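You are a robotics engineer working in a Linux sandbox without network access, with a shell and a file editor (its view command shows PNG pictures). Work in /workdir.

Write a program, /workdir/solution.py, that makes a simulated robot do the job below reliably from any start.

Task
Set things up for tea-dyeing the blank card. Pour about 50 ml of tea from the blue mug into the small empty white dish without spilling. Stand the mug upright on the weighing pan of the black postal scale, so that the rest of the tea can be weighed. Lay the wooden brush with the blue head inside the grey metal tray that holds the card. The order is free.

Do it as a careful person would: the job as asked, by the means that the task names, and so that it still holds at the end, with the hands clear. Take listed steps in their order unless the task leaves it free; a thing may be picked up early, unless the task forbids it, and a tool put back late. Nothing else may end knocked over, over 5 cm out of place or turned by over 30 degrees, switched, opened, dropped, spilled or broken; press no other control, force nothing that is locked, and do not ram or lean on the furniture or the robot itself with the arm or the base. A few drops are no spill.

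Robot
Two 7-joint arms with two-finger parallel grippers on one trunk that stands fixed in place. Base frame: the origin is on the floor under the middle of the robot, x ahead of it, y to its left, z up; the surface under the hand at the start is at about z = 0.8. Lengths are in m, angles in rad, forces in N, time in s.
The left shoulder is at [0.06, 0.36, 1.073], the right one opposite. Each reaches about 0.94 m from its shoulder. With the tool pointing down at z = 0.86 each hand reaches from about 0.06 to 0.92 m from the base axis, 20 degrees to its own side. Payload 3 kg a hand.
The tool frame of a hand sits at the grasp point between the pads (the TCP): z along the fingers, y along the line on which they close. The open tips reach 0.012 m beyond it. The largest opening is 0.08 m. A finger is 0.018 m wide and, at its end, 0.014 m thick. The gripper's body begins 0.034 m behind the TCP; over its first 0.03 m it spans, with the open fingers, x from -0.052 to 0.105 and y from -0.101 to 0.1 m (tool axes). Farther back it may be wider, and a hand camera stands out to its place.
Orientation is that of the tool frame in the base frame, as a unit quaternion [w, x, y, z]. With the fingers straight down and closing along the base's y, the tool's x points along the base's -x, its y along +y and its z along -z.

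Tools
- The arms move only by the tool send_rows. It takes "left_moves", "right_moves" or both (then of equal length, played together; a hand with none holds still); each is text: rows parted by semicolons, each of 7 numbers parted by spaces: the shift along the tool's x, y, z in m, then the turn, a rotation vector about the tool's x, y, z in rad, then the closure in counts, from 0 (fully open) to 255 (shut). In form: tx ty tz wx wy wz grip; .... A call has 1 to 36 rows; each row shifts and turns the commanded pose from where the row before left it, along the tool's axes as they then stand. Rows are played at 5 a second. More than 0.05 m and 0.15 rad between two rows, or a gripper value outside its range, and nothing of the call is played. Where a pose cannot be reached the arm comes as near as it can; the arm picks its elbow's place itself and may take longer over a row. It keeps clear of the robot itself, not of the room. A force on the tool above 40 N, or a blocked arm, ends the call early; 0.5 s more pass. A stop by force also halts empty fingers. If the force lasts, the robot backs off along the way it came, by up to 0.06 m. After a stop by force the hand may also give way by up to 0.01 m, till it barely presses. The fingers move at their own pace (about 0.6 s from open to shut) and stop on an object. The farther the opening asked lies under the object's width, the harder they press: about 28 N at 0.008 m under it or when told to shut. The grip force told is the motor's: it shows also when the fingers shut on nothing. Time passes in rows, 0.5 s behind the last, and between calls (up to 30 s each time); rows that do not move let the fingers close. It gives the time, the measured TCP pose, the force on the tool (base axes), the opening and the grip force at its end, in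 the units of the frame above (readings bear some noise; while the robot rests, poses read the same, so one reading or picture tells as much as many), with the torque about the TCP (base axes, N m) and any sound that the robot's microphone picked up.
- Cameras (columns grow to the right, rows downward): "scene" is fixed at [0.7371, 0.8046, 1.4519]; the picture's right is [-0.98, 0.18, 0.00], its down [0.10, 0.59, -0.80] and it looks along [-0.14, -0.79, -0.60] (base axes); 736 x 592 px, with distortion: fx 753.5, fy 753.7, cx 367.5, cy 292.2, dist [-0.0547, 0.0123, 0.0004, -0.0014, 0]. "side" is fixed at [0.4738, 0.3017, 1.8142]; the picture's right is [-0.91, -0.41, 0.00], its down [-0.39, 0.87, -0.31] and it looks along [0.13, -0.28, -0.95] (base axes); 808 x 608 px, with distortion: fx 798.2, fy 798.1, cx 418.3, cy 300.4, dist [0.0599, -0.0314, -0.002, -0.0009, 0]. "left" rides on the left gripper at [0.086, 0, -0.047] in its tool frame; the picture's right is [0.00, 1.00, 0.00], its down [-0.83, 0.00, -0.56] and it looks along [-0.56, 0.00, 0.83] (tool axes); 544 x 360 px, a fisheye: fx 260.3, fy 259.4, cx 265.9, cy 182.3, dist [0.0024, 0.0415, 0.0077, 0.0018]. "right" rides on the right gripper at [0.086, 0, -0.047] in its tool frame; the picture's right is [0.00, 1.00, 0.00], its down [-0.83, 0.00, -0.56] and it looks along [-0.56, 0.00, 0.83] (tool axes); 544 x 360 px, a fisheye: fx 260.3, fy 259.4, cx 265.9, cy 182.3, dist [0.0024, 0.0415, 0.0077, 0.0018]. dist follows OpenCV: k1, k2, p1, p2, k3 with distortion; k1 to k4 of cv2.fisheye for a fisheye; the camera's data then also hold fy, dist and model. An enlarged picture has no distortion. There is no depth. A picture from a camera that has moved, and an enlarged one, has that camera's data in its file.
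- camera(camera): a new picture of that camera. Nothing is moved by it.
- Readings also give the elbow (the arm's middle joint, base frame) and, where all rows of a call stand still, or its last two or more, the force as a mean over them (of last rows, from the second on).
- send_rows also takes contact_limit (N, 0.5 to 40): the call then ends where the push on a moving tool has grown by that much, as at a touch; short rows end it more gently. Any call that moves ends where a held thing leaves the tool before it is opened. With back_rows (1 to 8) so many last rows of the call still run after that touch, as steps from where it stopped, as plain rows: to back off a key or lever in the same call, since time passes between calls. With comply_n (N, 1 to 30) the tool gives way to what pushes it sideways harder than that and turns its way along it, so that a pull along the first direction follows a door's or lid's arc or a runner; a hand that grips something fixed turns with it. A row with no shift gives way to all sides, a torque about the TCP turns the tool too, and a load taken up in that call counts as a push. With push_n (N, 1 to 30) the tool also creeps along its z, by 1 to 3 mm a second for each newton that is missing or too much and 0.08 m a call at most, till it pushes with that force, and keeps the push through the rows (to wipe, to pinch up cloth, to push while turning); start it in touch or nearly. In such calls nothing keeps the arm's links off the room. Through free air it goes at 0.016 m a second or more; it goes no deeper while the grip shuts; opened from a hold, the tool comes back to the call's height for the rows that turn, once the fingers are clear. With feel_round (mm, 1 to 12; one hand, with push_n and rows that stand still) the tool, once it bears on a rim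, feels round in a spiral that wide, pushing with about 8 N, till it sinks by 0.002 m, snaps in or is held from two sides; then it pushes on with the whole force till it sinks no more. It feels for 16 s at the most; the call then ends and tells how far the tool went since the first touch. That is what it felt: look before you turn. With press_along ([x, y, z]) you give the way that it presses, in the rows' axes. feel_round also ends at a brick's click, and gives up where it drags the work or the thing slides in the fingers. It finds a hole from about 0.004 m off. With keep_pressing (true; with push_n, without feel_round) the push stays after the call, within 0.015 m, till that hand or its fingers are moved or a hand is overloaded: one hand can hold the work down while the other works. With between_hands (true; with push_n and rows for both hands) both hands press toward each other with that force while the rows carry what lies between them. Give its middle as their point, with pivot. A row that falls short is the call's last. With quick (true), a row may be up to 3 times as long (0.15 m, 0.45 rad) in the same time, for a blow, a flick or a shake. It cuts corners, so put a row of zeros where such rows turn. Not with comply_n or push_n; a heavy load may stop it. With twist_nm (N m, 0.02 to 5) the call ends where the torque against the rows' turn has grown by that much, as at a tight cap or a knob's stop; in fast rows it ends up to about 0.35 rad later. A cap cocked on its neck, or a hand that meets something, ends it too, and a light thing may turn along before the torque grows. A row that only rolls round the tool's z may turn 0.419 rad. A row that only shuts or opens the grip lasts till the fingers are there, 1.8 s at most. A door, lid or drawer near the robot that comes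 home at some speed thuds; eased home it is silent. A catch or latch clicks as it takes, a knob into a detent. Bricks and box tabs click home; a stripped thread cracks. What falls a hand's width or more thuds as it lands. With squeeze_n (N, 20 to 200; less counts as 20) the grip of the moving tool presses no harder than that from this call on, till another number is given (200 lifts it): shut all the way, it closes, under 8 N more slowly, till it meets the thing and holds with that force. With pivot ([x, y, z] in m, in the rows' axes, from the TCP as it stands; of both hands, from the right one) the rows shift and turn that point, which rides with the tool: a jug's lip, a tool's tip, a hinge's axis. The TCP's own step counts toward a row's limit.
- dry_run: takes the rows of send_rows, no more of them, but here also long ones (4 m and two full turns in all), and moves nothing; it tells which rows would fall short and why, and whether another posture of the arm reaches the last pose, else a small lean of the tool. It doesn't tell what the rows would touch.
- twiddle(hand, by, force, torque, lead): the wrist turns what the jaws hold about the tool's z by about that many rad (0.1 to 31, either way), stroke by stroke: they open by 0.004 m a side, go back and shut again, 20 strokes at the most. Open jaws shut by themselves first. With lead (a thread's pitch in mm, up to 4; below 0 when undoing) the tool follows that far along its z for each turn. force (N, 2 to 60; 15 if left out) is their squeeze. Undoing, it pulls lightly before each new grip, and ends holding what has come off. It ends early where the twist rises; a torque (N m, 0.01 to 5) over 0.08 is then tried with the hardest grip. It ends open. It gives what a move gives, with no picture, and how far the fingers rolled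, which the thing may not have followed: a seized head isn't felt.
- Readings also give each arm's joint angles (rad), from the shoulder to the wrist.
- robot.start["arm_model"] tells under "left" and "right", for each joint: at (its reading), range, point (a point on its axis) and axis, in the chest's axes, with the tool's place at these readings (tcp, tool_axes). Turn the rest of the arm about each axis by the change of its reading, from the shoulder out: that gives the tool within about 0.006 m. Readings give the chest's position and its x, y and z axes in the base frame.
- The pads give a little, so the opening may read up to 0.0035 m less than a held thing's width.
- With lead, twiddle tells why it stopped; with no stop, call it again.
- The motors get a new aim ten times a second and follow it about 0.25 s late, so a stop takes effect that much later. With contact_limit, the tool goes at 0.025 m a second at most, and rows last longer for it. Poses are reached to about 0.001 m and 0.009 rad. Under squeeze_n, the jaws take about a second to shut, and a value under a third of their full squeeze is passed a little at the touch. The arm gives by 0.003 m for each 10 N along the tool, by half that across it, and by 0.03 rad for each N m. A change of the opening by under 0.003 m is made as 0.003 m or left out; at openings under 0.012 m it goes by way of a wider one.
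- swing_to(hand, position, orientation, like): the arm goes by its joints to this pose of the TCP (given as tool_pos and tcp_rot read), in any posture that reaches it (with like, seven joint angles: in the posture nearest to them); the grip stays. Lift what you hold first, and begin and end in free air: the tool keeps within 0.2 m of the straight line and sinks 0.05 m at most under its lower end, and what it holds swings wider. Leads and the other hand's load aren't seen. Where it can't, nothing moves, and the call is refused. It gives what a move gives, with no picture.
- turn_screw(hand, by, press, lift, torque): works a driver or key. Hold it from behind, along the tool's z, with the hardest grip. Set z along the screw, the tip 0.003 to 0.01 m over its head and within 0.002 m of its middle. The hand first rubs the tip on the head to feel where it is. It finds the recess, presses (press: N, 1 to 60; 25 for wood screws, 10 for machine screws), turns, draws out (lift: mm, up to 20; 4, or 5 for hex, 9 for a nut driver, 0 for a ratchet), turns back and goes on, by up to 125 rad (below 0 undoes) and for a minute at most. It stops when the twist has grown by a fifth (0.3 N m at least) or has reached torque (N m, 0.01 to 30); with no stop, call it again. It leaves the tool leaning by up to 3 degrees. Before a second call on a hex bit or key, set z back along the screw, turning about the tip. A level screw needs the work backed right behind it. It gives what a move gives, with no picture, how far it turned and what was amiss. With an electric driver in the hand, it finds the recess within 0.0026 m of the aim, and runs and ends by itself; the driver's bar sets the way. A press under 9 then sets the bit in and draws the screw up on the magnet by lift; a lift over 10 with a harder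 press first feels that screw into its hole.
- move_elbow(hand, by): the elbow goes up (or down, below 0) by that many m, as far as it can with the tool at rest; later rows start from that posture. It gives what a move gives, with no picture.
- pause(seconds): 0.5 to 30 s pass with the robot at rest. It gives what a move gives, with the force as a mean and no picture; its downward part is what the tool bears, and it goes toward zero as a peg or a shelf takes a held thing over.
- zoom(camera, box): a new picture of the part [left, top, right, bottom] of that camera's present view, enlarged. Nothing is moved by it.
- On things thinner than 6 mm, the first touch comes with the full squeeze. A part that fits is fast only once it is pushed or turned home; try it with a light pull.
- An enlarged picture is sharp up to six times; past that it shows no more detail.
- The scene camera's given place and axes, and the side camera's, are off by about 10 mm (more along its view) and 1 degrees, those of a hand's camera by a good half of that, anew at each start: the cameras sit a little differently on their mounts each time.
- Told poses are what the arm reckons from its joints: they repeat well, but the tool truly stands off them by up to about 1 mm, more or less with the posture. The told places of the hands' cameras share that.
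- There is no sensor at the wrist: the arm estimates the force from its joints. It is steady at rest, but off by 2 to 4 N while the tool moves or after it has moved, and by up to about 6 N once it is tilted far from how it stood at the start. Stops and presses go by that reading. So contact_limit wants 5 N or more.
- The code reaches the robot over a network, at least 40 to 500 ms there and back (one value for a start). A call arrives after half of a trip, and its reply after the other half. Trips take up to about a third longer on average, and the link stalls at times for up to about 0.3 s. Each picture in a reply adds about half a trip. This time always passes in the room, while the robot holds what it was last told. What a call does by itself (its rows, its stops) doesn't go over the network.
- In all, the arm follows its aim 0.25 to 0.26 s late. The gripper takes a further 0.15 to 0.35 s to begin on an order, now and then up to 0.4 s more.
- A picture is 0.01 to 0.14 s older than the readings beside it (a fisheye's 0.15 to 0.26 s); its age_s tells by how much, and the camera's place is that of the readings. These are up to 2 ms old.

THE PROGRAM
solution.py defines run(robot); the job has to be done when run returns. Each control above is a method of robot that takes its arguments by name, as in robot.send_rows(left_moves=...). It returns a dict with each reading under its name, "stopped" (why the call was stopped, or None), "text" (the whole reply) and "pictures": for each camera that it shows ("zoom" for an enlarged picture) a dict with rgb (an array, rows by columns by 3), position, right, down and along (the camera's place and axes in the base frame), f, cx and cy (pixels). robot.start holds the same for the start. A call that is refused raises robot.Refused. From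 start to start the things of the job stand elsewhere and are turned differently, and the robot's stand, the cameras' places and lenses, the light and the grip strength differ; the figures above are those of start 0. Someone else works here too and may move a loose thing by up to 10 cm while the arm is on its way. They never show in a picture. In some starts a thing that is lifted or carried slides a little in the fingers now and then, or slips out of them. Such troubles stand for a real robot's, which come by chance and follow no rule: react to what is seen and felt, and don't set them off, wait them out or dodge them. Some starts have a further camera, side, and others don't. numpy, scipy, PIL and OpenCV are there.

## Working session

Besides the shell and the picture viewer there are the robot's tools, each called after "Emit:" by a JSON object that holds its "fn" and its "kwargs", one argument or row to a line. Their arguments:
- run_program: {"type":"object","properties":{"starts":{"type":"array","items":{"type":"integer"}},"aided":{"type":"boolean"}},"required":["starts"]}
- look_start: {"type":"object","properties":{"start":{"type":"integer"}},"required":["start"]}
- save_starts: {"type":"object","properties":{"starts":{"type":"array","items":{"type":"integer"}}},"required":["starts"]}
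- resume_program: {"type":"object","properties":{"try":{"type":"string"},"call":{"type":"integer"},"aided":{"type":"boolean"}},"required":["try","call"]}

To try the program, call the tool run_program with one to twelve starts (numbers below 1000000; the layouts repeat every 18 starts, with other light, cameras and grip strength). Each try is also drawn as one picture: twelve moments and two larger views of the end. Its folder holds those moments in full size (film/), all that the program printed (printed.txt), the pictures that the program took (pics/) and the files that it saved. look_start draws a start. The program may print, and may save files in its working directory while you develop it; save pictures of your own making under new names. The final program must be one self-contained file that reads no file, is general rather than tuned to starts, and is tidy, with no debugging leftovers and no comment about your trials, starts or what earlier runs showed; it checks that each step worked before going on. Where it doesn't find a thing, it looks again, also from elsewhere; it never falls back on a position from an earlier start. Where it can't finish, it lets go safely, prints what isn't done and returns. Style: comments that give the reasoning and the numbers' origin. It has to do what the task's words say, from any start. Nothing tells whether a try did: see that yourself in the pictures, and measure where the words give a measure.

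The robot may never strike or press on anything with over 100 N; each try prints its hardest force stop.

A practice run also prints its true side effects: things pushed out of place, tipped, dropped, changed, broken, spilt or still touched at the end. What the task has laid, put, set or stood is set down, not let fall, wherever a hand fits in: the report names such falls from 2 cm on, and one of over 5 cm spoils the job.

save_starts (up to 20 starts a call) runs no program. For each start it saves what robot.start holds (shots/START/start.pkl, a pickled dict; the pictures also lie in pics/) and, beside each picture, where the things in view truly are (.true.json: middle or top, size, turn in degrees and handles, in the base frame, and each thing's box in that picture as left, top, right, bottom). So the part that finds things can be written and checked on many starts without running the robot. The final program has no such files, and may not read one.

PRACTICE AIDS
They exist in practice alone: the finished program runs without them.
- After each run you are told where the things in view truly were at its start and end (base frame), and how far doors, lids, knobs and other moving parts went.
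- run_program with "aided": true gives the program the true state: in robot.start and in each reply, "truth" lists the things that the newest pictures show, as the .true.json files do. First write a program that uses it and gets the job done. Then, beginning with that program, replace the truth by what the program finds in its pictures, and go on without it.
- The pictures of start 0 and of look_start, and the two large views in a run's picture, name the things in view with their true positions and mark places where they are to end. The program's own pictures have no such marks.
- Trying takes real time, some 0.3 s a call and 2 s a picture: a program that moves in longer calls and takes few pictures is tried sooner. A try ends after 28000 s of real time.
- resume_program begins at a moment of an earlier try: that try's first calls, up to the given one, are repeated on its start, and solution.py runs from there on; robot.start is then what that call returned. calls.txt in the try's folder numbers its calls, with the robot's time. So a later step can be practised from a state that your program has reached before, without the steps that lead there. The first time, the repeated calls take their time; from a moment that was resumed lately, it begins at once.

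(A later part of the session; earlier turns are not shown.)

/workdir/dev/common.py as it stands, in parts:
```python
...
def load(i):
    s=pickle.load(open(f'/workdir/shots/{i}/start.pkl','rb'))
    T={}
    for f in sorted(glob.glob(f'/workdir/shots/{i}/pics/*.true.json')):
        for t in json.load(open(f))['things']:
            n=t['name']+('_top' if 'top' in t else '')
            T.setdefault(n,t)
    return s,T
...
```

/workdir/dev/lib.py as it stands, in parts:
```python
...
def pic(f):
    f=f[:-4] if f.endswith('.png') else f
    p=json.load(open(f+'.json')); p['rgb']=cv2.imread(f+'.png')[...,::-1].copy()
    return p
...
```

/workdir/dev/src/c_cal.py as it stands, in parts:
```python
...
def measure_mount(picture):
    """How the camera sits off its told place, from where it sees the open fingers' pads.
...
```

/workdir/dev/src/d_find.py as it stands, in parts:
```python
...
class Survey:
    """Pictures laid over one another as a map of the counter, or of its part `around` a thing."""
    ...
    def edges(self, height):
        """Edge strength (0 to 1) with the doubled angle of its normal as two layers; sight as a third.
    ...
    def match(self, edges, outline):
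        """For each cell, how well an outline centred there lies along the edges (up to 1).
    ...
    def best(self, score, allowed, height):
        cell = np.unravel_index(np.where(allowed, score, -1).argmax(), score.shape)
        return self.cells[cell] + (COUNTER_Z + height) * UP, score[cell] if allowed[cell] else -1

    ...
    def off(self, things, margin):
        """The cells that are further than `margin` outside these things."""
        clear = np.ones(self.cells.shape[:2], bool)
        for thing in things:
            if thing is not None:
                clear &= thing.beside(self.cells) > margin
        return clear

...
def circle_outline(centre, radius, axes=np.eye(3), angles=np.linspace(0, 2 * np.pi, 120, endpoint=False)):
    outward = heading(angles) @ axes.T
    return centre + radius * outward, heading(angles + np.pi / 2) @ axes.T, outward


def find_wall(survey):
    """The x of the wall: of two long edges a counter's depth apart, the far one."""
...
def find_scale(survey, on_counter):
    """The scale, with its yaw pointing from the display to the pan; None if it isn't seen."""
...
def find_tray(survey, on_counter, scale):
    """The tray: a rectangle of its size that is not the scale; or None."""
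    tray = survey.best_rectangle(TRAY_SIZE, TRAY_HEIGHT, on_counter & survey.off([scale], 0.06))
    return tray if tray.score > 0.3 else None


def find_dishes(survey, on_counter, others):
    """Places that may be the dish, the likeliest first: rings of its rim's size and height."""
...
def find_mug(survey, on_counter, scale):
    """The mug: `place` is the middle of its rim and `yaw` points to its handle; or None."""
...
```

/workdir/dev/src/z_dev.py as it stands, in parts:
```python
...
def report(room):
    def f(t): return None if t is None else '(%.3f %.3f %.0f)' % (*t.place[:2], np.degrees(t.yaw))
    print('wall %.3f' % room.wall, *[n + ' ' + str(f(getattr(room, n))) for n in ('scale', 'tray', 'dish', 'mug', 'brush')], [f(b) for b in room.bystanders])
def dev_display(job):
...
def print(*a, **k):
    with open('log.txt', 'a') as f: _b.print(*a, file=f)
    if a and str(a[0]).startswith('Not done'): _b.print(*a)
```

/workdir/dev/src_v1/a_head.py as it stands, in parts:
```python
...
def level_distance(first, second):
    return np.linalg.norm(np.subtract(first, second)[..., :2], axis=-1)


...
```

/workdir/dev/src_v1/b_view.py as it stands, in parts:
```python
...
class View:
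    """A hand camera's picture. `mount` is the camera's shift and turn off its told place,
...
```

```bash
cd /workdir/dev; cat src/h_mug.py
```

```text
# ------------------------------------------------------------------ the tea and the mug

POUR_ML = 50.0
POUR_SHORT_ML = 12.0        # if more than this is missing, the mug is poured from again
PINCH_OPENING = 0.033       # leaves 0.014 m to either side of the mug's wall
PINCH_DEPTH = 0.016         # deeper, and the tea would run against the gripper's body
# A tilt is counted in ml: how much less the mug holds, tilted so far, than is in it.
# A trickle creeps down the mug's wall, so the stream is started and cut off within a few rows.
POUR_ONSET = np.array([-30.0, -22.0, -8.0, 9.0, 22.0, 28.0])
POUR_CUTOFF = np.array([8.0, 28.0, 52.0, 72.0, 84.0, 88.0])
POUR_STEP = 3.6             # a row; 18 ml a second make a stream that lands within the dish
POUR_LAG = 24.0             # what then stands above the lip, and stays in the mug when it tips back
POUR_LEAD = 0.011           # of the lip past the dish's middle, since the stream clings and falls short


def mug_points(handle):
    """The mug's body and the pieces of its handle, as clouds of points in the mug's own frame."""
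    angles = np.linspace(0, 2 * np.pi, 24, endpoint=False)
    body = np.vstack([MUG_RADIUS * heading(angles) - depth * UP for depth in np.linspace(0, MUG_HEIGHT, 5)])
    arc = heading(handle) * MUG_HANDLE[:, :1] + (MUG_HANDLE[:, 1:] - MUG_HEIGHT) * UP
    knots = arc[:, None] + 0.009 * np.vstack([np.eye(3), -np.eye(3)])
    return [body, *np.concatenate([knots[:-1], knots[1:]], 1)]


def pouring_tilts(volume, amount):
    """The tilt for each row of a pour, from just short of the first drop back to there."""
    most = amount + POUR_LAG
    steady = np.linspace(POUR_ONSET[-1], most, round((most - POUR_ONSET[-1]) / POUR_STEP) + 1)
    return tilt_holding(volume - np.r_[POUR_ONSET[:-1], steady, most - POUR_CUTOFF])


class Pour:
    """The mug's poses in a pour toward `azimuth`: it tips over its foot from beside the dish."""

    def __init__(self, room, azimuth, tilts):
        self.dish, self.azimuth, self.tilts = room.dish.place, azimuth, tilts
        foot = self.dish + (POUR_LEAD - MUG_HEIGHT * np.sin(tilts[0]) - MUG_BODY) * heading(azimuth)
        self.ground = room.ground(foot, MUG_RADIUS + 0.015, room.dish)

    def mug(self, tilt):
        lead = POUR_LEAD - MUG_HEIGHT * max(np.sin(self.tilts[0]) - np.sin(tilt), 0.0)
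        rise = MUG_HEIGHT * np.cos(tilt)
        # As low as it goes: the wall 0.007 m over the dish's rim, the foot 0.01 m over the ground.
        over_dish = self.dish[2] + 0.007 + min(rise, (DISH_RADIUS + lead) / max(np.tan(tilt), 1e-6))
        lip = (*(self.dish + lead * heading(self.azimuth))[:2], max(over_dish, self.ground + 0.01 + rise))
        return frame(lip, turn(self.azimuth * UP) @ turn([0.0, tilt, 0.0])) @ frame([-MUG_BODY, 0.0, 0.0])

    def tools(self, tilts, held):
        return [self.mug(tilt) @ np.linalg.inv(held) for tilt in tilts]

    def tipping(self, first, last, held):
        return self.tools(first + (last - first) * eased(abs(last - first) / 0.45), held)


class TeaJob:
    """Pours from the mug and stands it on the scale.

    The mug is too wide for the fingers, so they pinch its wall at the rim, and it is poured over
    the opposite side: that way its weight bears on the pads' faces and can't twist it between them.
    """

    def __init__(self, room):
        self.room = room
        self.volume = None      # ml in the mug, as last seen
        self.poured = 0.0       # ml that have gone into the dish
        self.tipped = False     # whether the mug has been poured from since it was last looked into
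        self.arm = None
        self.held = None        # the mug's pose in the tool frame; its x points to the lip
        self.handle = 0.0       # the handle's direction in the mug's frame

    def missing(self):
        """The ml that are still to be poured."""
        return POUR_ML - self.poured if self.poured < POUR_ML - POUR_SHORT_ML else 0.0

    def pan(self):
        return self.room.scale.place + SCALE_PAN * heading(self.room.scale.yaw)

    def standing_options(self, arm, held):
        """Ways to stand the mug on the pan, as (cost, arm, tool pose)."""
        options, tool = [], np.linalg.inv(held)
        outward = bearing(self.pan() - arm.shoulder)
        for yaw in outward + np.radians(np.arange(-60, 61, 15)):
            for nearer in (0.0, 0.02):
                rim = self.pan() - nearer * heading(outward) + MUG_HEIGHT * UP
                pose = frame(rim, turn((yaw + arm.side * np.pi / 2) * UP)) @ tool
                cost = 0.3 * abs(yaw - outward) + 30 * nearer + penalty(arm.spare_reach(raised(pose, 0.06)), 0.005, 0.03)
                options.append((cost, arm, [pose]))
        return options

    def pouring_options(self, arm, held, volume):
        """Ways to pour, as (cost, arm, tool poses, Pour). Across the arm the wrist turns most freely."""
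        room, options = self.room, []
        tilts = pouring_tilts(volume, self.missing())
        outward = bearing(room.dish.place - arm.shoulder)
        for swing in np.radians([0, -15, 15, -30, 30, -50, 50]):
            pour = Pour(room, outward + swing + arm.side * np.pi / 2, tilts)
            poses = pour.tools([0.0, tilts[0], tilts.max()], held)
            cost = abs(swing) + penalty(min(map(arm.spare_reach, poses)), 0.01, 0.04)
            cost += penalty(min(room.clearance(placed(pose, HAND), room.mug) for pose in poses), 0.003, 0.015)
            options.append((cost, arm, poses, pour))
        return options

    def plan_pinch(self):
        """The arm and tool pose from which the mug can be picked up, poured and stood on the pan."""
        room, mug, options = self.room, self.room.mug, []
        volume = self.volume or held_volume(0.0) / 2
        freeboard = MUG_DEPTH * (1 - volume / held_volume(0.0))
        hand = np.vstack([HAND, finger_points(PINCH_OPENING)])
        for arm, pitch in itertools.product(room.arms, np.arange(0.1, 0.56, 0.05)):
            # The gripper's body stays off the rim, and the fingertips out of the tea.
            depth = min(PINCH_DEPTH, (0.034 - MUG_RADIUS * np.sin(pitch)) / np.cos(pitch) - 0.004,
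                        max(freeboard - 0.017, 0.010))
            pinch = tool_pose([-MUG_GLAZE, 0.0, -depth], -arm.side * np.pi / 2, pitch)
            held = np.linalg.inv(pinch)
            uses = [self.pouring_options(arm, held, volume)] if self.missing() else []
            uses = [min(ways, key=lambda one: one[0]) for ways in uses + [self.standing_options(arm, held)]]
            for yaw in np.radians(np.arange(-80, 81, 5)):
                lip = yaw + arm.side * np.pi / 2
                grasp = frame(mug.place, turn(lip * UP)) @ pinch
                # The handle must be off both the stream and the fingers.
                handle = abs(np.degrees(wrap(mug.yaw - lip)))
                cost = (sum(use[0] for use in uses) + level_distance(arm.pose[:3, 3], mug.place)
                        + pitch + 0.2 * abs(yaw) + 50 * (PINCH_DEPTH - depth)
                        + penalty(handle, 48, 70) + penalty(180 - handle, 34, 55)
                        + penalty(arm.spare_reach(raised(grasp, 0.06)), 0.003, 0.025))
                if np.isfinite(cost):
                    cost += penalty(room.clearance(placed(grasp, hand), mug), 0.004, 0.025)
                    options.append((cost, arm, [grasp, raised(grasp, 0.06), *(pose for use in uses for pose in use[2])], held))
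        best = room.cheapest(options)
        if best is None:
            raise Trouble("neither hand can take hold of the mug")
        print("pinch", best[1].name, round(best[0], 2), np.round(best[2][0][:3, 3], 3), np.round(best[2][0][:3, 2], 2))  #DEV
        return best[1], best[2][0], best[3]

    def measure(self):
        """Look into the standing mug for its exact place and the ml it holds. False if that fails."""
        room = self.room
        arm = self.arm or self.plan_pinch()[0]
        view = room.find_again(arm, "mug", lambda survey, cells: find_mug(survey, cells, room.scale), 0.135)
        if view is None:
            self.arm = None
            return False
        close = arm.zoom(view, room.mug.place - 0.01 * UP, 0.06)
        rim = fit_rim(close, room.mug)
        depth = None if rim is None else tea_depth(close, rim)
        if depth is None:
            return False
        room.mug.place[:2] = rim[:2]
        volume = held_volume(0.0) * (1 - depth / MUG_DEPTH)
        if self.tipped:
            self.poured += self.volume - volume
        elif self.volume is not None and volume < self.volume - POUR_SHORT_ML:
            print(f"About {self.volume - volume:.0f} ml of tea were spilt.")
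        self.volume, self.tipped = volume, False
        print("volume", round(self.volume, 1), "poured", round(self.poured, 1))  #DEV
        return True

    def pinch(self):
        """Take hold of the standing mug. False, with the hand clear again, if it isn't where it was."""
        room, mug = self.room, self.room.mug
        arm, grasp, held = self.plan_pinch()
        standing = grasp @ held
        self.arm, self.handle = arm, wrap(mug.yaw - bearing(standing[:3, 0]))

        def in_place():
            seen, found = fit_mug(arm.look(), standing, self.handle, arm.pose[:3, 3], STANDING_SPREAD)
            return found > 0.5 and level_distance(seen[:3, 3], standing[:3, 3]) < 0.006

        arm.grip = grip_for(PINCH_OPENING)
        if room.travel(arm, raised(grasp, 0.045)) and in_place() and arm.go(grasp, contact_limit=8.0) and in_place():
            arm.set_grip(SHUT)
            print("pinched", arm.width)  #DEV
            # The wall is 0.004 m thick, and the flat pads bridge its curve.
            if 0.002 < arm.width < 0.010:
                room.mug = None
                self.hold(standing)
                arm.pitch = np.arccos(-grasp[2, 2])
                return True
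        self.withdraw(raised(grasp, 0.065))
        return False

    def hold(self, mug):
        self.held = np.linalg.inv(self.arm.pose) @ mug
        self.arm.load = [placed(self.held, points) for points in mug_points(self.handle)]

    def withdraw(self, pose):
        self.arm.set_grip(grip_for(PINCH_OPENING))
        self.arm.go(pose, speed=0.1)
        self.arm.set_grip(OPEN)

    def in_fingers(self):
        return self.arm.width > 0.002

    def hangs_well(self, view, depth):
        """Measure how the mug hangs now; whether the TCP is still that deep under its rim."""
        if not self.in_fingers():
            return False
        tcp = self.arm.pose[:3, 3]
        guess = slid_mug(view, self.arm.pose @ self.held, self.handle, tcp)
        seen, found = fit_mug(view, guess, self.handle, tcp, HELD_SPREAD)
        if found < 0.5:
            return False
        self.hold(seen)
        print('  held', self.arm.last["t"], np.round(np.linalg.inv(self.held)[:3, 3] * 1000, 1), np.round(np.degrees(seen[2, :2]), 1), self.arm.width)  #DEV
        return -np.linalg.inv(self.held)[2, 3] > depth

    def bring(self, mug, depth):
        """Carry the mug to over that pose. Gives the picture from there, or None if the hold gets bad."""
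        for _ in range(8):
            arrived = self.room.carry(self.arm, mug @ np.linalg.inv(self.held))
            view = self.arm.look()
            if not self.hangs_well(view, depth):
                return None
            if arrived:
                return view
        return None

    def find_dish(self, survey, cells):
        for dish in find_dishes(survey, cells, [])[:2]:
            dish.place, found = fit_dish(self.arm.zoom(survey.views[0], dish.place, 0.06), dish)
            if found.sum() > 60:
                return dish
        return None

    def pour(self):
        """Pour what is missing. False, with nothing poured, if the mug needs a new grip first."""
        room, arm = self.room, self.arm
        # Down to this depth the whole pads bear on the wall, and a further slide is harmless.
        depth = 0.007
        for _ in range(3):
            best = room.cheapest(self.pouring_options(arm, self.held, self.volume))
            view = best and self.bring(best[3].mug(0.0), depth)
            if view is None:
                return False
            middle, found = fit_dish(view, room.dish)
            if found.sum() < 30 or found.mean() < 0.55:
                room.find_again(arm, "dish", self.find_dish, 0.15, arm.side * 0.08)
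                continue
            room.dish.place = middle
            pour = Pour(room, best[3].azimuth, best[3].tilts)
            ready = pour.tilts[0]
            poses = pour.tipping(0.0, ready, self.held)
            firm = arm.play(glide(arm.pose, poses[0], 0.06) + poses + poses[-1:]) and self.hangs_well(arm.look(), depth - 0.003)
            if firm:
                poses = pour.tools(pour.tilts, self.held)
                print("pour", arm.last["t"], np.round(np.degrees([ready, pour.tilts.max()]), 1))  #DEV
                arm.play(glide(arm.pose, poses[0], 0.06, 0.3) + poses[1:])
                self.tipped = True
            if self.in_fingers():
                arm.play(pour.tipping(np.arccos((arm.pose @ self.held)[2, 2]), 0.0, self.held))
            return firm
        return False

    def take_to_scale(self):
        """Carry the mug to over the pan. False if it needs a new grip first."""
        room, arm = self.room, self.arm
        for attempt in range(3):
            best = room.cheapest(self.standing_options(arm, self.held))
            view = best and self.bring(best[2][0] @ self.held, 0.002)
            if view is None:
                return False
            if still_there(view, room.scale) or attempt == 2:
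                return True
            room.find_again(arm, "scale", find_scale, 0.25, arm.side * 0.07)

    def put_aside(self):
        """Stand the mug on the nearest bare spot of the counter."""
        room, arm = self.room, self.arm
        mug = arm.pose @ self.held
        upright = frame(mug[:3, 3], turn(bearing(mug[:3, 0]) * UP))
        goal = room.free_place(arm, upright @ np.linalg.inv(self.held))
        for _ in range(6):
            if not self.in_fingers() or room.carry(arm, goal):
                break
        self.set_down()

    def set_down(self):
        """Lower the mug till its weight is borne, and let go."""
        room, arm = self.room, self.arm
        if self.in_fingers():
            arm.feel_down(0.05)
        mug = arm.pose @ self.held
        print("set", np.round(mug[:3, 3], 4), arm.last[arm.name + "_wrist_force"], arm.width)  #DEV
        arm.load, self.held = [], None
        self.withdraw(raised(arm.pose, 0.06))
        top = room.ground(mug[:3, 3], 0.0) + MUG_HEIGHT
        room.mug = Thing((*mug[:2, 3], top), bearing(mug[:3, 0]) + self.handle, radius=MUG_RADIUS)

    def let_go(self):
        if self.held is not None:
            self.put_aside()

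    def do(self):
        room = self.room
        room.survey("mug", "dish", "scale")
        for _ in range(12):
            if not self.measure():
                continue
            # The pan is as wide as the scale, so this leaves the mug's foot 0.01 m from its edge.
            if not self.missing() and level_distance(room.mug.place, self.pan()) < 0.035:
                dev_display(self)  #DEV
                return
            if not self.pinch():
                continue
            arm = self.arm
            arm.go(raised(arm.pose, CARRY_GAP), speed=0.04)
            if self.hangs_well(arm.look(), 0.007) and (not self.missing() or self.pour()) and self.take_to_scale():
                self.set_down()
            else:
                self.put_aside()
        raise Trouble(f"{self.poured:.0f} ml of tea are poured" if self.missing() else "the mug is not on the scale")
```

```bash
cd /workdir/dev; cat src/i_brush.py; nproc; free -g
```

```text
# ------------------------------------------------------------------ the brush

TRAY_FLOOR = 0.002
HANDLE_WIDTH = 0.02
# The brush in its own frame: origin on top of its middle, x toward the head.
BRUSH = np.vstack([box_points((-BRUSH_LENGTH / 2, -HANDLE_WIDTH / 2, -BRUSH_THICKNESS),
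                              (BRUSH_LENGTH / 2 - BRUSH_HEAD, HANDLE_WIDTH / 2, 0.0), 0.03),
                   box_points((BRUSH_LENGTH / 2 - BRUSH_HEAD, -BRUSH_WIDTH / 2, -BRUSH_THICKNESS),
                              (BRUSH_LENGTH / 2, BRUSH_WIDTH / 2, 0.003), 0.03)])


def lying_pose(place, yaw):
    return frame(place, turn(yaw * UP))


def tool_yaw(pose):
    return bearing(-pose[:3, 0])


class BrushJob:
    """Lays the brush in the tray, taking it by the handle and carrying it low."""

    def __init__(self, room):
        self.room = room
        self.arm = None
        self.held = None        # the brush's pose in the tool frame

    def room_in_tray(self, lying):
        """The least distance from the brush to the outside of the tray's rim."""
        return -self.room.tray.beside(placed(lying, BRUSH)).max()

    def laying_options(self, arm, held):
        """Ways to lay the brush, as (cost, arm, tool pose). Aslant, it has the most room all round."""
        tray, options, tool = self.room.tray, [], np.linalg.inv(held)
        middle = (*tray.place[:2], COUNTER_Z + TRAY_FLOOR + BRUSH_THICKNESS)
        for yaw in tray.yaw + np.radians([half + skew for half in (0, 180) for skew in (-35, -25, -12, 0, 12, 25, 35)]):
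            lying = lying_pose(middle, yaw)
            pose = lying @ tool
            cost = (penalty(self.room_in_tray(lying), 0.012, 0.024) + 0.3 * abs(tool_yaw(pose))
                    + penalty(np.radians(88) - abs(tool_yaw(pose)), 0.0, 0.3) + penalty(arm.spare_reach(pose), 0.01, 0.03))
            if np.isfinite(cost):
                cost += penalty(self.room.clearance(placed(pose, HAND), self.room.brush), 0.003, 0.015)
            options.append((cost, arm, [pose]))
        return options

    def plan_grasp(self):
        """The arm, its tool pose and opening, and the brush's pose in the tool once the fingers shut.

        Where the wall or the reach forbids gripping square across the handle, the fingers come
        down askew and swing the brush into line as they shut.
        """
        room, brush, options = self.room, self.room.brush, []
        in_tray = room.tray.beside(brush.place) < 0
        for arm, flip, along, pitch in itertools.product(
                room.arms, (0.0, np.pi), (0.025, 0.005, -0.015, -0.04, -0.07), (0.0, 0.1, 0.2, 0.3, 0.4)):
            # The fingertips' lowest corner just clears the counter.
            tcp = (along, 0.0, 0.0125 * np.cos(pitch) + 0.009 * np.sin(pitch) - BRUSH_THICKNESS)
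            laying = None
            for skew in np.radians([0, -10, 10, -20, 20, -30, 30, -45, 45, -60, 60]):
                grasp = lying_pose(brush.place, brush.yaw) @ tool_pose(tcp, flip + skew, pitch)
                cost = (level_distance(arm.pose[:3, 3], brush.place) + abs(skew) + 0.5 * pitch + 3 * abs(along + 0.01) + 0.1 * abs(tool_yaw(grasp))
                        + penalty(np.radians(88) - abs(tool_yaw(grasp)), 0.0, 0.3)
                        + penalty(arm.spare_reach(raised(grasp, 0.08)), 0.003, 0.02))
                if not np.isfinite(cost):
                    continue
                held = np.linalg.inv(tool_pose(tcp, flip, pitch))
                laying = laying or min(self.laying_options(arm, held), key=lambda one: one[0])
                opening = min(0.022 + HANDLE_WIDTH / np.cos(skew) + 0.018 * abs(np.tan(skew)), 0.08)
                cost += laying[0] + penalty(room.clearance(placed(grasp, HAND), brush), 0.003, 0.02)
                if np.isfinite(cost) and not in_tray:
                    cost += penalty(room.clearance(placed(grasp, finger_points(opening)), brush), -0.002, 0.008)
                    cost += penalty(room.clearance(placed(grasp @ held, BRUSH), brush), -0.02, 0.005) if skew else 0.0
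                options.append((cost, arm, [raised(grasp, 0.08), grasp, *laying[2]], opening, held))
        best = room.cheapest(options)
        if best is None:
            raise Trouble("neither hand can take hold of the brush")
        print("grasp", best[1].name, round(best[0], 2), np.round(best[2][1][:3, 3], 3), "yaw", round(np.degrees(tool_yaw(best[2][1]))), "pitch", round(np.arccos(min(1, -best[2][1][2, 2])), 2), round(best[3], 3))  #DEV
        return best[1], best[2][1], best[3], best[4]

    def holding(self):
        return 0.007 < self.arm.width < 0.028

    def pick_up(self):
        """True once the brush is in the hand, a little above where it lay."""
        room = self.room
        arm = self.plan_grasp()[0]
        if room.find_again(arm, "brush", find_brush, 0.19) is None:
            return False
        arm, grasp, opening, held = self.plan_grasp()
        self.arm, arm.grip = arm, grip_for(opening)
        # The handle is only 0.007 m thick, so the fingertips feel for the top that it lies on.
        if (room.travel(arm, raised(grasp, 0.05)) and arm.go(raised(grasp, 0.007), contact_limit=8.0)
                and arm.feel_down(0.014) and arm.pose[2, 3] < grasp[2, 3] + 0.005):
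            print("touch", np.round(arm.pose[:3, 3] - grasp[:3, 3], 4), arm.last[arm.name + "_wrist_force"])  #DEV
            arm.go(raised(arm.pose, 0.001))
            arm.set_grip(SHUT)
            print("shut", arm.width)  #DEV
            if self.holding() and arm.go(raised(arm.pose, CARRY_GAP), speed=0.05) and self.holding():
                self.held, arm.load, room.brush = held, [placed(held, BRUSH)], None
                arm.pitch = np.arccos(min(-grasp[2, 2], 1.0))
                return True
        arm.set_grip(grip_for(opening))
        arm.go(raised(grasp, 0.08))
        arm.set_grip(OPEN)
        return False

    def bring(self, pose):
        """Carry the brush to over that tool pose. False if it is lost on the way."""
        for _ in range(10):
            if not self.holding() or self.room.carry(self.arm, pose):
                break
        return self.holding()

    def find_tray(self, survey, cells):
        return find_tray(survey, cells, self.room.scale)

    def take_to_tray(self):
        """True once the brush hangs over the tray."""
        room, arm = self.room, self.arm
        for attempt in range(3):
            best = room.cheapest(self.laying_options(arm, self.held))
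            if best is None or not self.bring(best[2][0]):
                return False
            if still_there(arm.look(), room.tray) or attempt == 2:
                return True
            room.find_again(arm, "tray", self.find_tray, 0.27)

    def lay_down(self):
        """Feel for what lies under the brush, and let go."""
        room, arm = self.room, self.arm
        if self.holding():
            arm.feel_down(0.05)
        print("lay", np.round(arm.pose[:3, 3], 4), arm.width, arm.last[arm.name + "_wrist_force"])  #DEV
        lying = arm.pose @ self.held
        room.brush = Thing((*lying[:2, 3], COUNTER_Z + BRUSH_THICKNESS), bearing(lying[:3, 0]), (BRUSH_LENGTH, BRUSH_WIDTH))
        arm.load, self.held = [], None
        # Off the card by a hair first, or the opening fingers would drag it.
        arm.go(raised(arm.pose, 0.001))
        arm.set_grip(grip_for(0.035))
        arm.go(raised(arm.pose, 0.06), speed=0.1)
        arm.set_grip(OPEN)

    def let_go(self):
        if self.held is not None:
            self.bring(self.room.free_place(self.arm, self.arm.pose))
            self.lay_down()

    def in_tray(self):
        """Look whether the brush lies within the tray's rim, which is 0.002 m thick."""
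        room = self.room
        view = room.find_again(self.arm, "tray", self.find_tray, 0.27)
        if view is not None:
            survey = Survey([view])
            room.brush = find_brush(survey, room.on_counter(survey))
        if room.brush is None:
            room.survey("brush", "tray")
        print("laid", np.round(room.brush.place, 4), round(np.degrees(room.brush.yaw)), round(self.room_in_tray(lying_pose(room.brush.place, room.brush.yaw)), 4))  #DEV
        return self.room_in_tray(lying_pose(room.brush.place, room.brush.yaw)) > 0.002

    def do(self):
        room = self.room
        for _ in range(8):
            if room.brush is None or room.tray is None:
                room.survey("brush", "tray")
            if not self.pick_up():
                continue
            if not self.take_to_tray():
                self.let_go()
                continue
            self.lay_down()
            if self.in_tray():
                return
        raise Trouble("the brush is not in the tray")


2
               total        used        free      shared  buff/cache   available
Mem:               3           0           3           0           0           3
Swap:              0           0           0
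```

```bash
cd /workdir/dev; cat common.py; cat t_find.py | head -60; ls ../runs/023_start38 | grep -v rec; ls ../runs | tr '\n' ' '; python3 - <<'E'
from common import *
import json,glob
for f in sorted(glob.glob('/workdir/shots/0/pics/*scene*.true.json')):
    d=json.load(open(f))
    for t in (d if isinstance(d,list) else d.get('things',d)): print(t)
E
```

```text
import pickle, json, glob, numpy as np
def load(i):
    s=pickle.load(open(f'/workdir/shots/{i}/start.pkl','rb'))
    T={}
    for f in sorted(glob.glob(f'/workdir/shots/{i}/pics/*.true.json')):
        for t in json.load(open(f))['things']:
            n=t['name']+('_top' if 'top' in t else '')
            T.setdefault(n,t)
    return s,T
import cv2
def project(p,P):
    P=np.asarray(P,float); d=P-np.asarray(p['position'])
    x=d@np.asarray(p['right']); y=d@np.asarray(p['down']); z=d@np.asarray(p['along'])
    fy=p.get('fy',p['f']); k=p.get('dist')
    if p.get('model')=='fisheye':
        r=np.hypot(x,y)+1e-12; th=np.arctan2(r,z); t2=th*th
        td=th*(1+t2*(k[0]+t2*(k[1]+t2*(k[2]+t2*k[3]))))
        u=x/r*td; v=y/r*td
    else:
        z=np.maximum(z,1e-6); u=x/z; v=y/z
        if k is not None and p.get('model')=='radial':
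            r2=u*u+v*v; g=1+r2*(k[0]+r2*(k[1]+r2*k[4]))
            u,v=u*g+2*k[2]*u*v+k[3]*(r2+2*u*u), v*g+k[2]*(r2+2*v*v)+2*k[3]*u*v
    return np.stack([p['f']*u+p['cx'],fy*v+p['cy']],-1)
def topview(p,z=0.8,x0=0.35,x1=1.0,y0=-0.55,y1=0.65,res=0.002):
    xs=np.arange(x1,x0,-res); ys=np.arange(y1,y0,-res)
    X,Y=np.meshgrid(xs,ys,indexing='ij')
    uv=project(p,np.stack([X,Y,np.full_like(X,z)],-1)).astype(np.float32)
    return cv2.remap(p['rgb'],uv[...,0],uv[...,1],cv2.INTER_LINEAR)
def ray(p,uv):
    uv=np.asarray(uv,float).reshape(-1,1,2)
    K=np.array([[p['f'],0,p['cx']],[0,p.get('fy',p['f']),p['cy']],[0,0,1]])
    if p.get('model')=='fisheye': n=cv2.fisheye.undistortPoints(uv,K,np.array(p['dist']))
    else: n=cv2.undistortPoints(uv,K,np.array(p.get('dist',np.zeros(5))))
    n=n.reshape(-1,2)
    return n[:,:1]*p['right']+n[:,1:]*p['down']+p['along']
import sys, time, os, pickle
from common import load
for f in ['a_head','b_view','c_cal','d_find']: exec(open(f'src/{f}.py').read())
def truth(i):
    T={}
    for k in (i%18,i%18+18,i%18+36):
        for n,t in load(k)[1].items(): T.setdefault(n,t)
    return T
def report(i,S):
    T=truth(i); t0=time.time()
    wall=find_wall(S); on=(S.cells[...,0]<wall-0.004)&(S.cells[...,0]>wall-0.45)
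    sc=find_scale(S,on); tr=find_tray(S,on,sc); mug=find_mug(S,on); ds=find_dishes(S,on,sc,tr,mug); br=find_brush(S,on); by=find_bystanders(S,on)
    def e(th,n,per=360,dy=0):
        if th is None: return n[:4]+' NONE'
        if n not in T: return n[:4]+' ? %.2f'%th.score
        c=np.array(T[n]['centre']); y=T[n]['yaw']
        if n=='mug': c=c-0.019*heading(np.radians(y))
        d=(th.place-c)[:2]*1000
        return '%s %3.0f %3.0f %4.0f %.2f'%(n[-4:],d[0],d[1],(np.degrees(th.yaw)-y-dy+per/2)%per-per/2 if per else 0,th.score)
    bt=[b for b in by if b.colour=='purple']
    bo=np.round((bt[0].place-T['spray bottle']['centre'])[:2]*1000) if bt and 'spray bottle' in T else len(bt)
    print('%3d w%.3f'%(i,wall),e(sc,'postal scale',360,90),e(tr,'dyeing tray',180),e(mug,'mug'),e(ds[0] if ds else None,'dye dish',0),'%.2f'%(ds[1].score if len(ds)>1 else 0),e(br,'paste brush'),bo,len(by),sep='|',flush=True)
if __name__=='__main__':
    M=pickle.load(open('mounts.pkl','rb')) if os.path.exists('mounts.pkl') else {}
    for i in eval(sys.argv[1]):
        s,_=load(i)
        for h in ['left','right']:
            if (i,h) not in M: M[i,h]=measure_mount(s['pictures'][h])[0]
        report(i,Survey([View(s['pictures'][h],M[i,h]) for h in ['left','right']]))
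    pickle.dump(M,open('mounts.pkl','wb'))
calls.txt
display1.png
film
film.png
log.txt
pics
printed.txt
solution.py
002_start0 003_start0 004_start0 005_start0 006_start0 007_start0 008_start18 011_start1 012_start1 013_start1 014_start2 014_start23 014_start3 014_start4 015_start1805 015_start1806 015_start1807 015_start1808 015_start1809 015_start1810 015_start1811 016_start1806 017_start1806 018_start1806 019_start1806 020_start1806 021_start1806 021_start3 022_start2 022_start20 022_start38 023_start1806 023_start38 {'name': 'mug', 'centre': [0.818, 0.122, 0.847], 'size': [0.116, 0.078, 0.095], 'yaw': 172.0, 'tilt': 0, 'foot_top_z': [0.8, 0.895], 'handles': [[0.765, 0.129, 0.855]], 'box': [132, 314, 239, 417]}
{'name': 'dye dish', 'centre': [0.579, 0.077, 0.815], 'size': [0.085, 0.083, 0.03], 'yaw': 157.0, 'tilt': 0, 'foot_top_z': [0.8, 0.83], 'box': [349, 312, 415, 361]}
{'name': 'postal scale pan', 'top': [0.676, 0.27, 0.818], 'size': [0.146, 0.14], 'yaw': -90.0}
{'name': 'paste brush', 'centre': [0.86, -0.074, 0.806], 'size': [0.206, 0.036, 0.011], 'yaw': 66.0, 'tilt': 0, 'foot_top_z': [0.8, 0.811], 'handles': [[0.844, -0.109, 0.805]], 'box': [117, 259, 200, 349]}
{'name': 'dyeing tray', 'top': [0.63, -0.087, 0.802], 'size': [0.236, 0.176], 'yaw': 3.0}
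{'name': 'dyeing tray', 'centre': [0.63, -0.087, 0.807], 'size': [0.24, 0.18, 0.014], 'yaw': 3.0, 'tilt': 0, 'foot_top_z': [0.8, 0.814], 'box': [237, 233, 422, 331]}
{'name': 'blank dyeing card', 'centre': [0.63, -0.087, 0.802], 'size': [0.127, 0.089, 0.0], 'yaw': 6.0, 'tilt': 0, 'foot_top_z': [0.802, 0.802], 'box': [277, 258, 376, 306]}
{'name': 'postal scale tare button', 'centre': [0.572, 0.215, 0.819], 'handles': [[0.572, 0.215, 0.821]], 'moves': 'slides', 'axis': [0.0, 0.0, -1.0], 'now': -0.0, 'shut_open': [0.0, 0.002], 'box': [404, 407, 420, 419]}
{'name': 'sponge', 'centre': [0.59, -0.3, 0.816], 'corners': [[0.639, -0.278, 0.803], [0.551, -0.263, 0.803], [0.541, -0.322, 0.817], [0.629, -0.337, 0.829]], 'top_z': 0.832, 'box': [303, 183, 361, 217]}
{'name': 'postal scale', 'centre': [0.658, 0.27, 0.809], 'size': [0.17, 0.22, 0.018], 'yaw': -90.0, 'tilt': 0, 'foot_top_z': [0.8, 0.818], 'box': [238, 396, 461, 542]}
{'name': 'spray bottle trigger', 'centre': [0.878, -0.269, 0.98], 'handles': [[0.878, -0.262, 0.975]], 'moves': 'turns', 'axis': [-1.0, 0.0, 0.0], 'pivot': [0.878, -0.273, 1.003], 'now': -0.0, 'shut_open': [0.0, 20.0], 'box': [132, 116, 147, 147]}
{'name': 'spray bottle', 'centre': [0.878, -0.3, 0.912], 'size': [0.099, 0.052, 0.225], 'yaw': -90.0, 'tilt': 0, 'foot_top_z': [0.8, 1.025], 'box': [125, 86, 176, 233]}
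{'name': 'wax pellet', 'centre': [0.651, 0.454, 0.805], 'size': [0.01, 0.01, 0.005], 'yaw': 29.0, 'tilt': 0, 'foot_top_z': [0.803, 0.808]}
{'name': 'wax pellet', 'centre': [0.632, 0.473, 0.805], 'size': [0.01, 0.01, 0.005], 'yaw': -56.0, 'tilt': 0, 'foot_top_z': [0.803, 0.808]}
{'name': 'wax pellet', 'centre': [0.669, 0.456, 0.805], 'size': [0.01, 0.01, 0.005], 'yaw': 97.0, 'tilt': 0, 'foot_top_z': [0.803, 0.808]}
{'name': 'wax pellet', 'centre': [0.649, 0.474, 0.805], 'size': [0.01, 0.01, 0.005], 'yaw': 12.0, 'tilt': 0, 'foot_top_z': [0.803, 0.808]}
```

```bash
cd /workdir/dev; cat > t5.py <<'E'
from common import *
import numpy as np
def truth(i):
    T={}
    for k in (i%18,i%18+18,i%18+36):
        for n,t in load(k)[1].items(): T.setdefault(n,t)
    return T
if __name__=='__main__':
  names=set()
  for i in range(18):
    T=truth(i); names|=set(T)
    def f(n):
        if n not in T: return n[:5]+' -'
        t=T[n]; return '%s %.3f %6.3f %4.0f'%(n.split()[-1][:5],*t['centre'][:2],t.get('yaw',0))
    print('%2d'%i,*[f(n) for n in ('mug','dye dish','postal scale','dyeing tray','paste brush','spray bottle','sponge')],sep='|')
  print(names)
E
python3 t5.py; python3 - <<'E'
import sys; sys.path.insert(0,'/workdir/dev')
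from common import *
ims=[]
for i in (0,2,5):
    s,T=load(i); p=s['pictures']['scene']; ims.append(cv2.resize(p['rgb'],None,fx=.62,fy=.62,interpolation=cv2.INTER_AREA))
cv2.imwrite('/workdir/dev/m.png',np.hstack(ims)[...,::-1])
E
```

```text
 0|mug 0.818  0.122  172|dish 0.579  0.077  157|scale 0.658  0.270  -90|tray 0.630 -0.087    3|brush 0.860 -0.074   66|bottl 0.878 -0.300  -90|spong 0.590 -0.300    0
 1|mug 0.811  0.073  141|dish 0.547  0.121 -163|scale 0.560  0.276  -90|tray 0.569 -0.109  -97|brush 0.770 -0.126  -97|bottl 0.780 -0.295  -90|spong 0.540 -0.350    0
 2|mug 0.824  0.060  -66|dish 0.629  0.007   94|scale 0.597  0.170  -90|tray 0.545 -0.185   83|brush 0.801 -0.206  -74|bottl 0.817 -0.400  -90|spong 0.540 -0.400    0
 3|mug 0.801  0.057  -19|dish 0.580  0.134  -90|scale 0.610  0.274  -90|tray 0.610 -0.046  -90|brush 0.833 -0.129  156|bottl 0.830 -0.297  -90|spong 0.590 -0.350    0
 4|mug 0.810 -0.167  153|dish 0.530  0.045  -90|scale 0.560  0.185  -90|tray 0.560 -0.135  -90|brush 0.710 -0.215  -90|bottl 0.780 -0.385  -90|spong 0.540 -0.350    0
 5|mug 0.732  0.075   96|dish 0.480  0.136  -90|scale 0.510  0.276  -90|tray 0.510 -0.044  -90|brush 0.728 -0.109    9|bottl 0.730 -0.295  -90|spong 0.490 -0.350    0
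 6|mug 0.813 -0.008 -162|dish 0.530  0.018  -90|scale 0.560  0.158  -90|tray 0.560 -0.162  -90|brush 0.764 -0.216  -57|bottl 0.780 -0.413  -90|spong 0.540 -0.350    0
 7|mug 0.782  0.076   79|dish 0.554  0.130  -90|scale 0.584  0.270  -90|tray 0.584 -0.050  -90|brush 0.788 -0.117  120|bottl 0.804 -0.300  -90|spong 0.540 -0.300    0
 8|mug 0.756  0.221  -22|dish 0.530  0.129  -90|scale 0.560  0.269  -90|tray 0.679 -0.058    2|brush 0.600 -0.255  178|bottl 0.780 -0.301  -90|spong 0.540 -0.350    0
 9|mug 0.799  0.152   73|dish 0.580  0.144  -90|scale 0.610  0.284  -90|tray 0.621 -0.175   88|brush 0.769 -0.072   78|bottl 0.830 -0.286  -90|spong 0.590 -0.350    0
10|mug 0.707  0.192   79|dish 0.480  0.121  -90|scale 0.510  0.261  -90|tray 0.529 -0.166  -94|brush 0.715 -0.083  108|bottl 0.730 -0.309  -90|spong 0.490 -0.350    0
11|mug 0.805  0.082  136|dish 0.580  0.046  -90|scale 0.610  0.186  -90|tray 0.646 -0.133 -168|brush 0.865 -0.154  117|bottl 0.830 -0.384  -90|spong 0.590 -0.350    0
12|mug 0.725  0.124  -92|dish 0.530  0.116  -90|scale 0.560  0.256  -90|tray 0.566 -0.136   72|brush 0.746 -0.088  -94|bottl 0.780 -0.315  -90|spong 0.540 -0.350    0
13|mug 0.788  0.239   73|dish 0.530  0.197  -90|scale 0.560  0.337  -90|tray 0.560  0.017  -90|brush 0.649 -0.293  -97|bottl 0.780 -0.233  -90|spong 0.540 -0.300    0
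14|mug 0.803  0.103  110|dish 0.530  0.031  -90|scale 0.560  0.171  -90|tray 0.560 -0.149  -90|brush 0.745 -0.084  111|bottl 0.780 -0.399  -90|spong 0.540 -0.350    0
15|mug 0.763  0.085  168|dish 0.526  0.080  -90|scale 0.556  0.220  -90|tray 0.502 -0.140 -101|brush 0.706 -0.119   58|spray -|spong 0.490 -0.350    0
16|mug 0.860  0.109 -168|dish 0.580  0.124  -90|scale 0.610  0.264  -90|tray 0.610 -0.056  -90|brush 0.815 -0.101 -143|spray -|spong 0.590 -0.350    0
17|mug 0.805 -0.059   88|dish 0.530  0.030  -90|scale 0.560  0.170  -90|tray 0.560 -0.150  -90|brush 0.767 -0.207  -27|bottl 0.780 -0.400  -90|spong 0.540 -0.350    0
{'spray bottle trigger', 'postal scale pan_top', 'dye dish', 'mug', 'spray bottle', 'bee seal die', 'postal scale', 'sponge', 'blank dyeing card', 'postal scale tare button', 'dyeing tray_top', 'dyeing tray', 'wax pellet', 'wax pellet tray', 'wax warmer plug', 'paste brush', 'paste tin', 'ball of twine'}
```

View /workdir/dev/m.png

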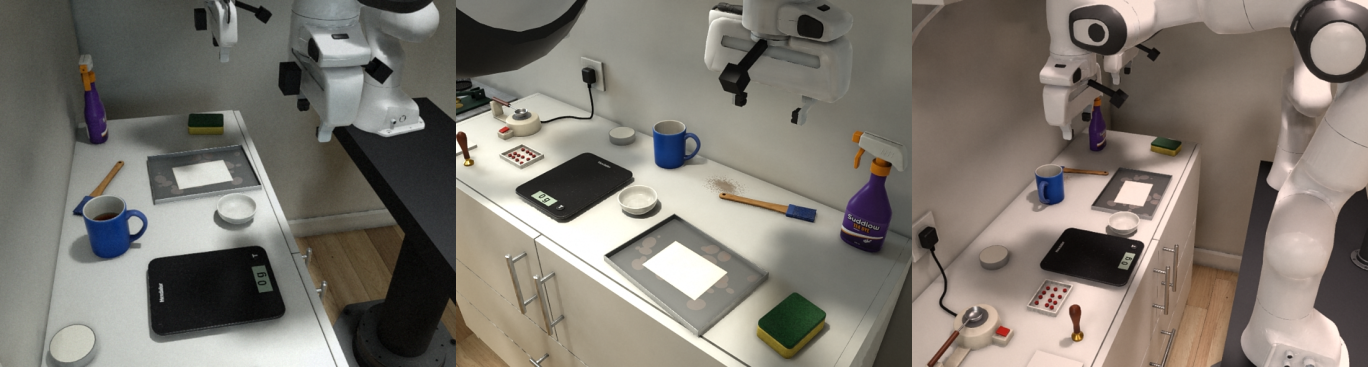

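```bash
cd /workdir/dev; python3 - <<'E'
from t5 import *
for i in range(18):
    T=truth(i); s=np.array(T['postal scale']['centre'])
    print(i,*['%s %s %s'%(n,np.round(np.array(T[n]['centre'])-s*[1,1,0],3),T[n].get('size')) for n in ('paste tin','wax pellet tray','bee seal die') if n in T])
E
cat > t6.py <<'E'
from lib import *
import builtins; P=builtins.print
from t5 import truth
ims=[]
for R in ['015_start1805','015_start1807','015_start1808','023_start38']:
    fs=sorted(glob.glob('/workdir/runs/'+R+'/pics/*right.png'))[:2]
    for f in fs:
        ims.append(cv2.resize(pic(f)['rgb'][::-1,::-1],None,fx=.6,fy=.6,interpolation=cv2.INTER_AREA))
cv2.imwrite('m.png',np.vstack([np.hstack(ims[0::2]),np.hstack(ims[1::2])])[...,::-1])
E
python3 t6.py
```

```text
0 bee seal die [-0.108  0.29   0.844] [0.025, 0.025, 0.088]
1
2 bee seal die [-0.097  0.29   0.844] [0.025, 0.025, 0.088]
3 wax pellet tray [0.04  0.156 0.806] [0.09, 0.07, 0.012] bee seal die [-0.06   0.236  0.844] [0.025, 0.025, 0.088]
4 paste tin [0.23  0.08  0.811] [0.07, 0.07, 0.022] wax pellet tray [0.04  0.245 0.806] [0.09, 0.07, 0.012]
5 wax pellet tray [0.04  0.154 0.806] [0.09, 0.07, 0.012] bee seal die [-0.06   0.234  0.844] [0.025, 0.025, 0.088]
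6 paste tin [0.23  0.08  0.811] [0.07, 0.07, 0.022]
7 wax pellet tray [0.016 0.21  0.806] [0.09, 0.07, 0.012]
8 wax pellet tray [0.04  0.161 0.806] [0.09, 0.07, 0.012] bee seal die [-0.06   0.241  0.844] [0.025, 0.025, 0.088]
9 bee seal die [-0.06   0.226  0.844] [0.025, 0.025, 0.088]
10 paste tin [0.23  0.08  0.811] [0.07, 0.07, 0.022] wax pellet tray [0.04  0.169 0.806] [0.09, 0.07, 0.012]
11 wax pellet tray [0.04  0.244 0.806] [0.09, 0.07, 0.012] bee seal die [-0.06   0.324  0.844] [0.025, 0.025, 0.088]
12 wax pellet tray [0.04  0.174 0.806] [0.09, 0.07, 0.012] bee seal die [-0.06   0.254  0.844] [0.025, 0.025, 0.088]
13 wax pellet tray [0.04  0.143 0.806] [0.09, 0.07, 0.012] bee seal die [-0.06   0.223  0.844] [0.025, 0.025, 0.088]
14 paste tin [0.23  0.08  0.811] [0.07, 0.07, 0.022]
15
16 bee seal die [-0.06   0.246  0.844] [0.025, 0.025, 0.088]
17
```

View /workdir/dev/m.png

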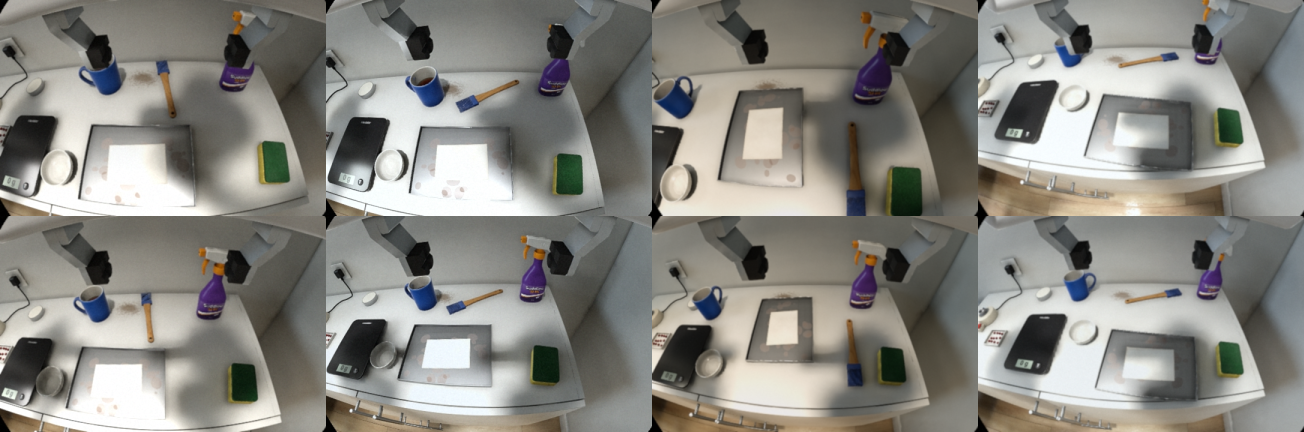

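```bash
cd /workdir/dev; cat > t6.py <<'E'
from lib import *
import builtins,time; P=builtins.print
from t5 import truth
def views(R):
    V={}
    for h in ('left','right'):
        fs=sorted(glob.glob(R+'/pics/*%s.png'%h))[:2]
        ps=[pic(f) for f in fs]; ms=[measure_mount(p) for p in ps]; m=max(ms,key=lambda x:x[1])[0]
        V[h]=[View(p,m) for p in ps]
    return [V['left'][1],V['right'][1],V['left'][0],V['right'][0]]
def allviews():
    C=pickle.load(open('views.pkl','rb')) if os.path.exists('views.pkl') else {}
    for R in sorted(glob.glob('/workdir/runs/0*')):
        n=int(R.split('/')[-1][:3]); st=int(R.split('start')[1])
        if n<14 or 16<=n<=22 or n in SKIP: continue
        if R not in C: C[R]=[{k:x for k,x in v.__dict__.items() if k!='rgb'} for v in views(R)]
    pickle.dump(C,open('views.pkl','wb'))
    for R,ds in C.items():
        vs=[]
        for d in ds:
            v=View.__new__(View); v.__dict__.update(d); v.rgb=np.asarray(v.picture['rgb'],np.float32); vs.append(v)
        yield int(R.split('start')[1]),vs
SKIP=[]
if __name__=='__main__':
  for st,vs in allviews():
    T=truth(st); S=Survey(vs); wall=find_wall(S); on=(S.cells[...,0]<wall+0.004)&(S.cells[...,0]>wall-0.45)
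    sc=find_scale(S,on); tr=find_tray(S,on,sc); mug=find_mug(S,on,sc)
    ds=find_dishes(S,on,[sc,tr,mug])
    out=[st,'wall %.3f'%wall]+[(np.round((d.place-T['dye dish']['centre'])[:2]*1000),round(float(d.score),2)) for d in ds]
    score=S.match(S.edges(0.022),circle_outline(np.zeros(3),0.035)); al=on&S.off([sc,tr,mug,ds[0]],0.01)
    for k in range(2):
        p,s=S.best(score,al,0.022); al&=level_distance(S.cells,p)>0.04
        out+=['tin',np.round((p-T['postal scale']['centre'])[:2]*1000),round(float(s),2)]
    P(*out)
E
python3 t6.py; grep -h "^dish" ../runs/015*/log.txt | head -30
```

```text
2 wall 0.894 (array([1., 1.]), 0.66) (array([183., 235.]), 0.43) (array([ 75., 507.]), 0.41) tin [233.  82.] 0.6 tin [ -77. -568.] 0.49
23 wall 0.846 (array([0., 0.]), 0.48) (array([  20., -480.]), 0.47) (array([174., 424.]), 0.46) tin [232.  78.] 0.52 tin [ -40. -626.] 0.48
3 wall 0.928 (array([-2.,  0.]), 0.6) (array([ -10., -474.]), 0.43) (array([164., 426.]), 0.42) tin [224.  80.] 0.56 tin [ -44. -622.] 0.47
4 wall 0.880 (array([ 0., -1.]), 0.66) (array([172., 515.]), 0.48) (array([242., 205.]), 0.36) tin [230.  73.] 0.57 tin [164. 395.] 0.51
1805 wall 0.842 (array([0., 0.]), 0.61) (array([170., 424.]), 0.51) (array([   0., -480.]), 0.41) tin [228.  80.] 0.56 tin [150. 306.] 0.51
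1806 wall 0.892 (array([-2., -2.]), 0.54) (array([172., 544.]), 0.44) (array([  20., -364.]), 0.32) tin [228.  80.] 0.51 tin [142. 486.] 0.46
1807 wall 0.892 (array([0., 0.]), 0.66) (array([146., 484.]), 0.47) (array([240., 212.]), 0.39) tin [230.  78.] 0.67 tin [130. 370.] 0.55
1808 wall 0.892 (array([0., 1.]), 0.68) (array([170., 433.]), 0.45) (array([ -10., -471.]), 0.45) tin [ -44. -619.] 0.52 tin [232.  79.] 0.45
1809 wall 0.946 (array([2., 0.]), 0.6) (array([174., 420.]), 0.43) (array([ -14., -482.]), 0.41) tin [232.  82.] 0.59 tin [ -38. -634.] 0.48
1810 wall 0.832 (array([0., 1.]), 0.64) (array([168., 439.]), 0.45) (array([  24., -467.]), 0.44) tin [228.  79.] 0.59 tin [   2. -619.] 0.5
1811 wall 0.930 (array([0., 0.]), 0.57) (array([172., 516.]), 0.46) (array([   0., -388.]), 0.4) tin [230.  76.] 0.56 tin [ -40. -538.] 0.44
1806 wall 0.892 (array([-2., -2.]), 0.55) (array([172., 544.]), 0.43) (array([ 60., 388.]), 0.32) tin [228.  80.] 0.51 tin [166. 424.] 0.46
38 wall 0.880 (array([-3., -3.]), 0.5) (array([-109., -399.]), 0.45) (array([ 73., 503.]), 0.44) tin [229.  76.] 0.64 tin [ -81. -570.] 0.5
dish [0.4784 0.1365 0.83  ] 120 0.96
dish [0.4788 0.1392 0.83  ] 120 0.56
dish [0.5269 0.0194 0.83  ] 120 0.61
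dish [0.5314 0.0193 0.83  ] 120 0.72
dish [0.5281 0.0167 0.83  ] 120 0.63
dish [0.5302 0.0189 0.83  ] 120 0.81
dish [0.5301 0.0187 0.83  ] 120 0.81
dish [0.5274 0.0168 0.83  ] 120 0.67
dish [0.5274 0.0168 0.83  ] 120 0.68
dish [0.5308 0.0184 0.83  ] 120 0.78
dish [0.5308 0.0184 0.83  ] 120 0.78
dish [0.5529 0.13   0.83  ] 120 0.83
dish [0.5534 0.1316 0.83  ] 120 0.48
dish [0.5147 0.2193 0.83  ] 94 0.45
dish [0.5552 0.1305 0.83  ] 120 0.75
dish [0.5306 0.1303 0.83  ] 120 0.72
dish [0.5296 0.1318 0.83  ] 120 0.72
dish [0.5284 0.1293 0.83  ] 76 0.91
dish [0.58  0.145 0.83 ] 120 0.85
dish [0.5811 0.1463 0.83  ] 120 0.72
dish [0.4783 0.1217 0.83  ] 120 0.91
dish [0.4787 0.1235 0.83  ] 120 0.79
dish [0.5786 0.0475 0.83  ] 120 0.67
dish [0.5799 0.0487 0.83  ] 120 0.81
dish [0.5741 0.047  0.83  ] 22 0.86
```

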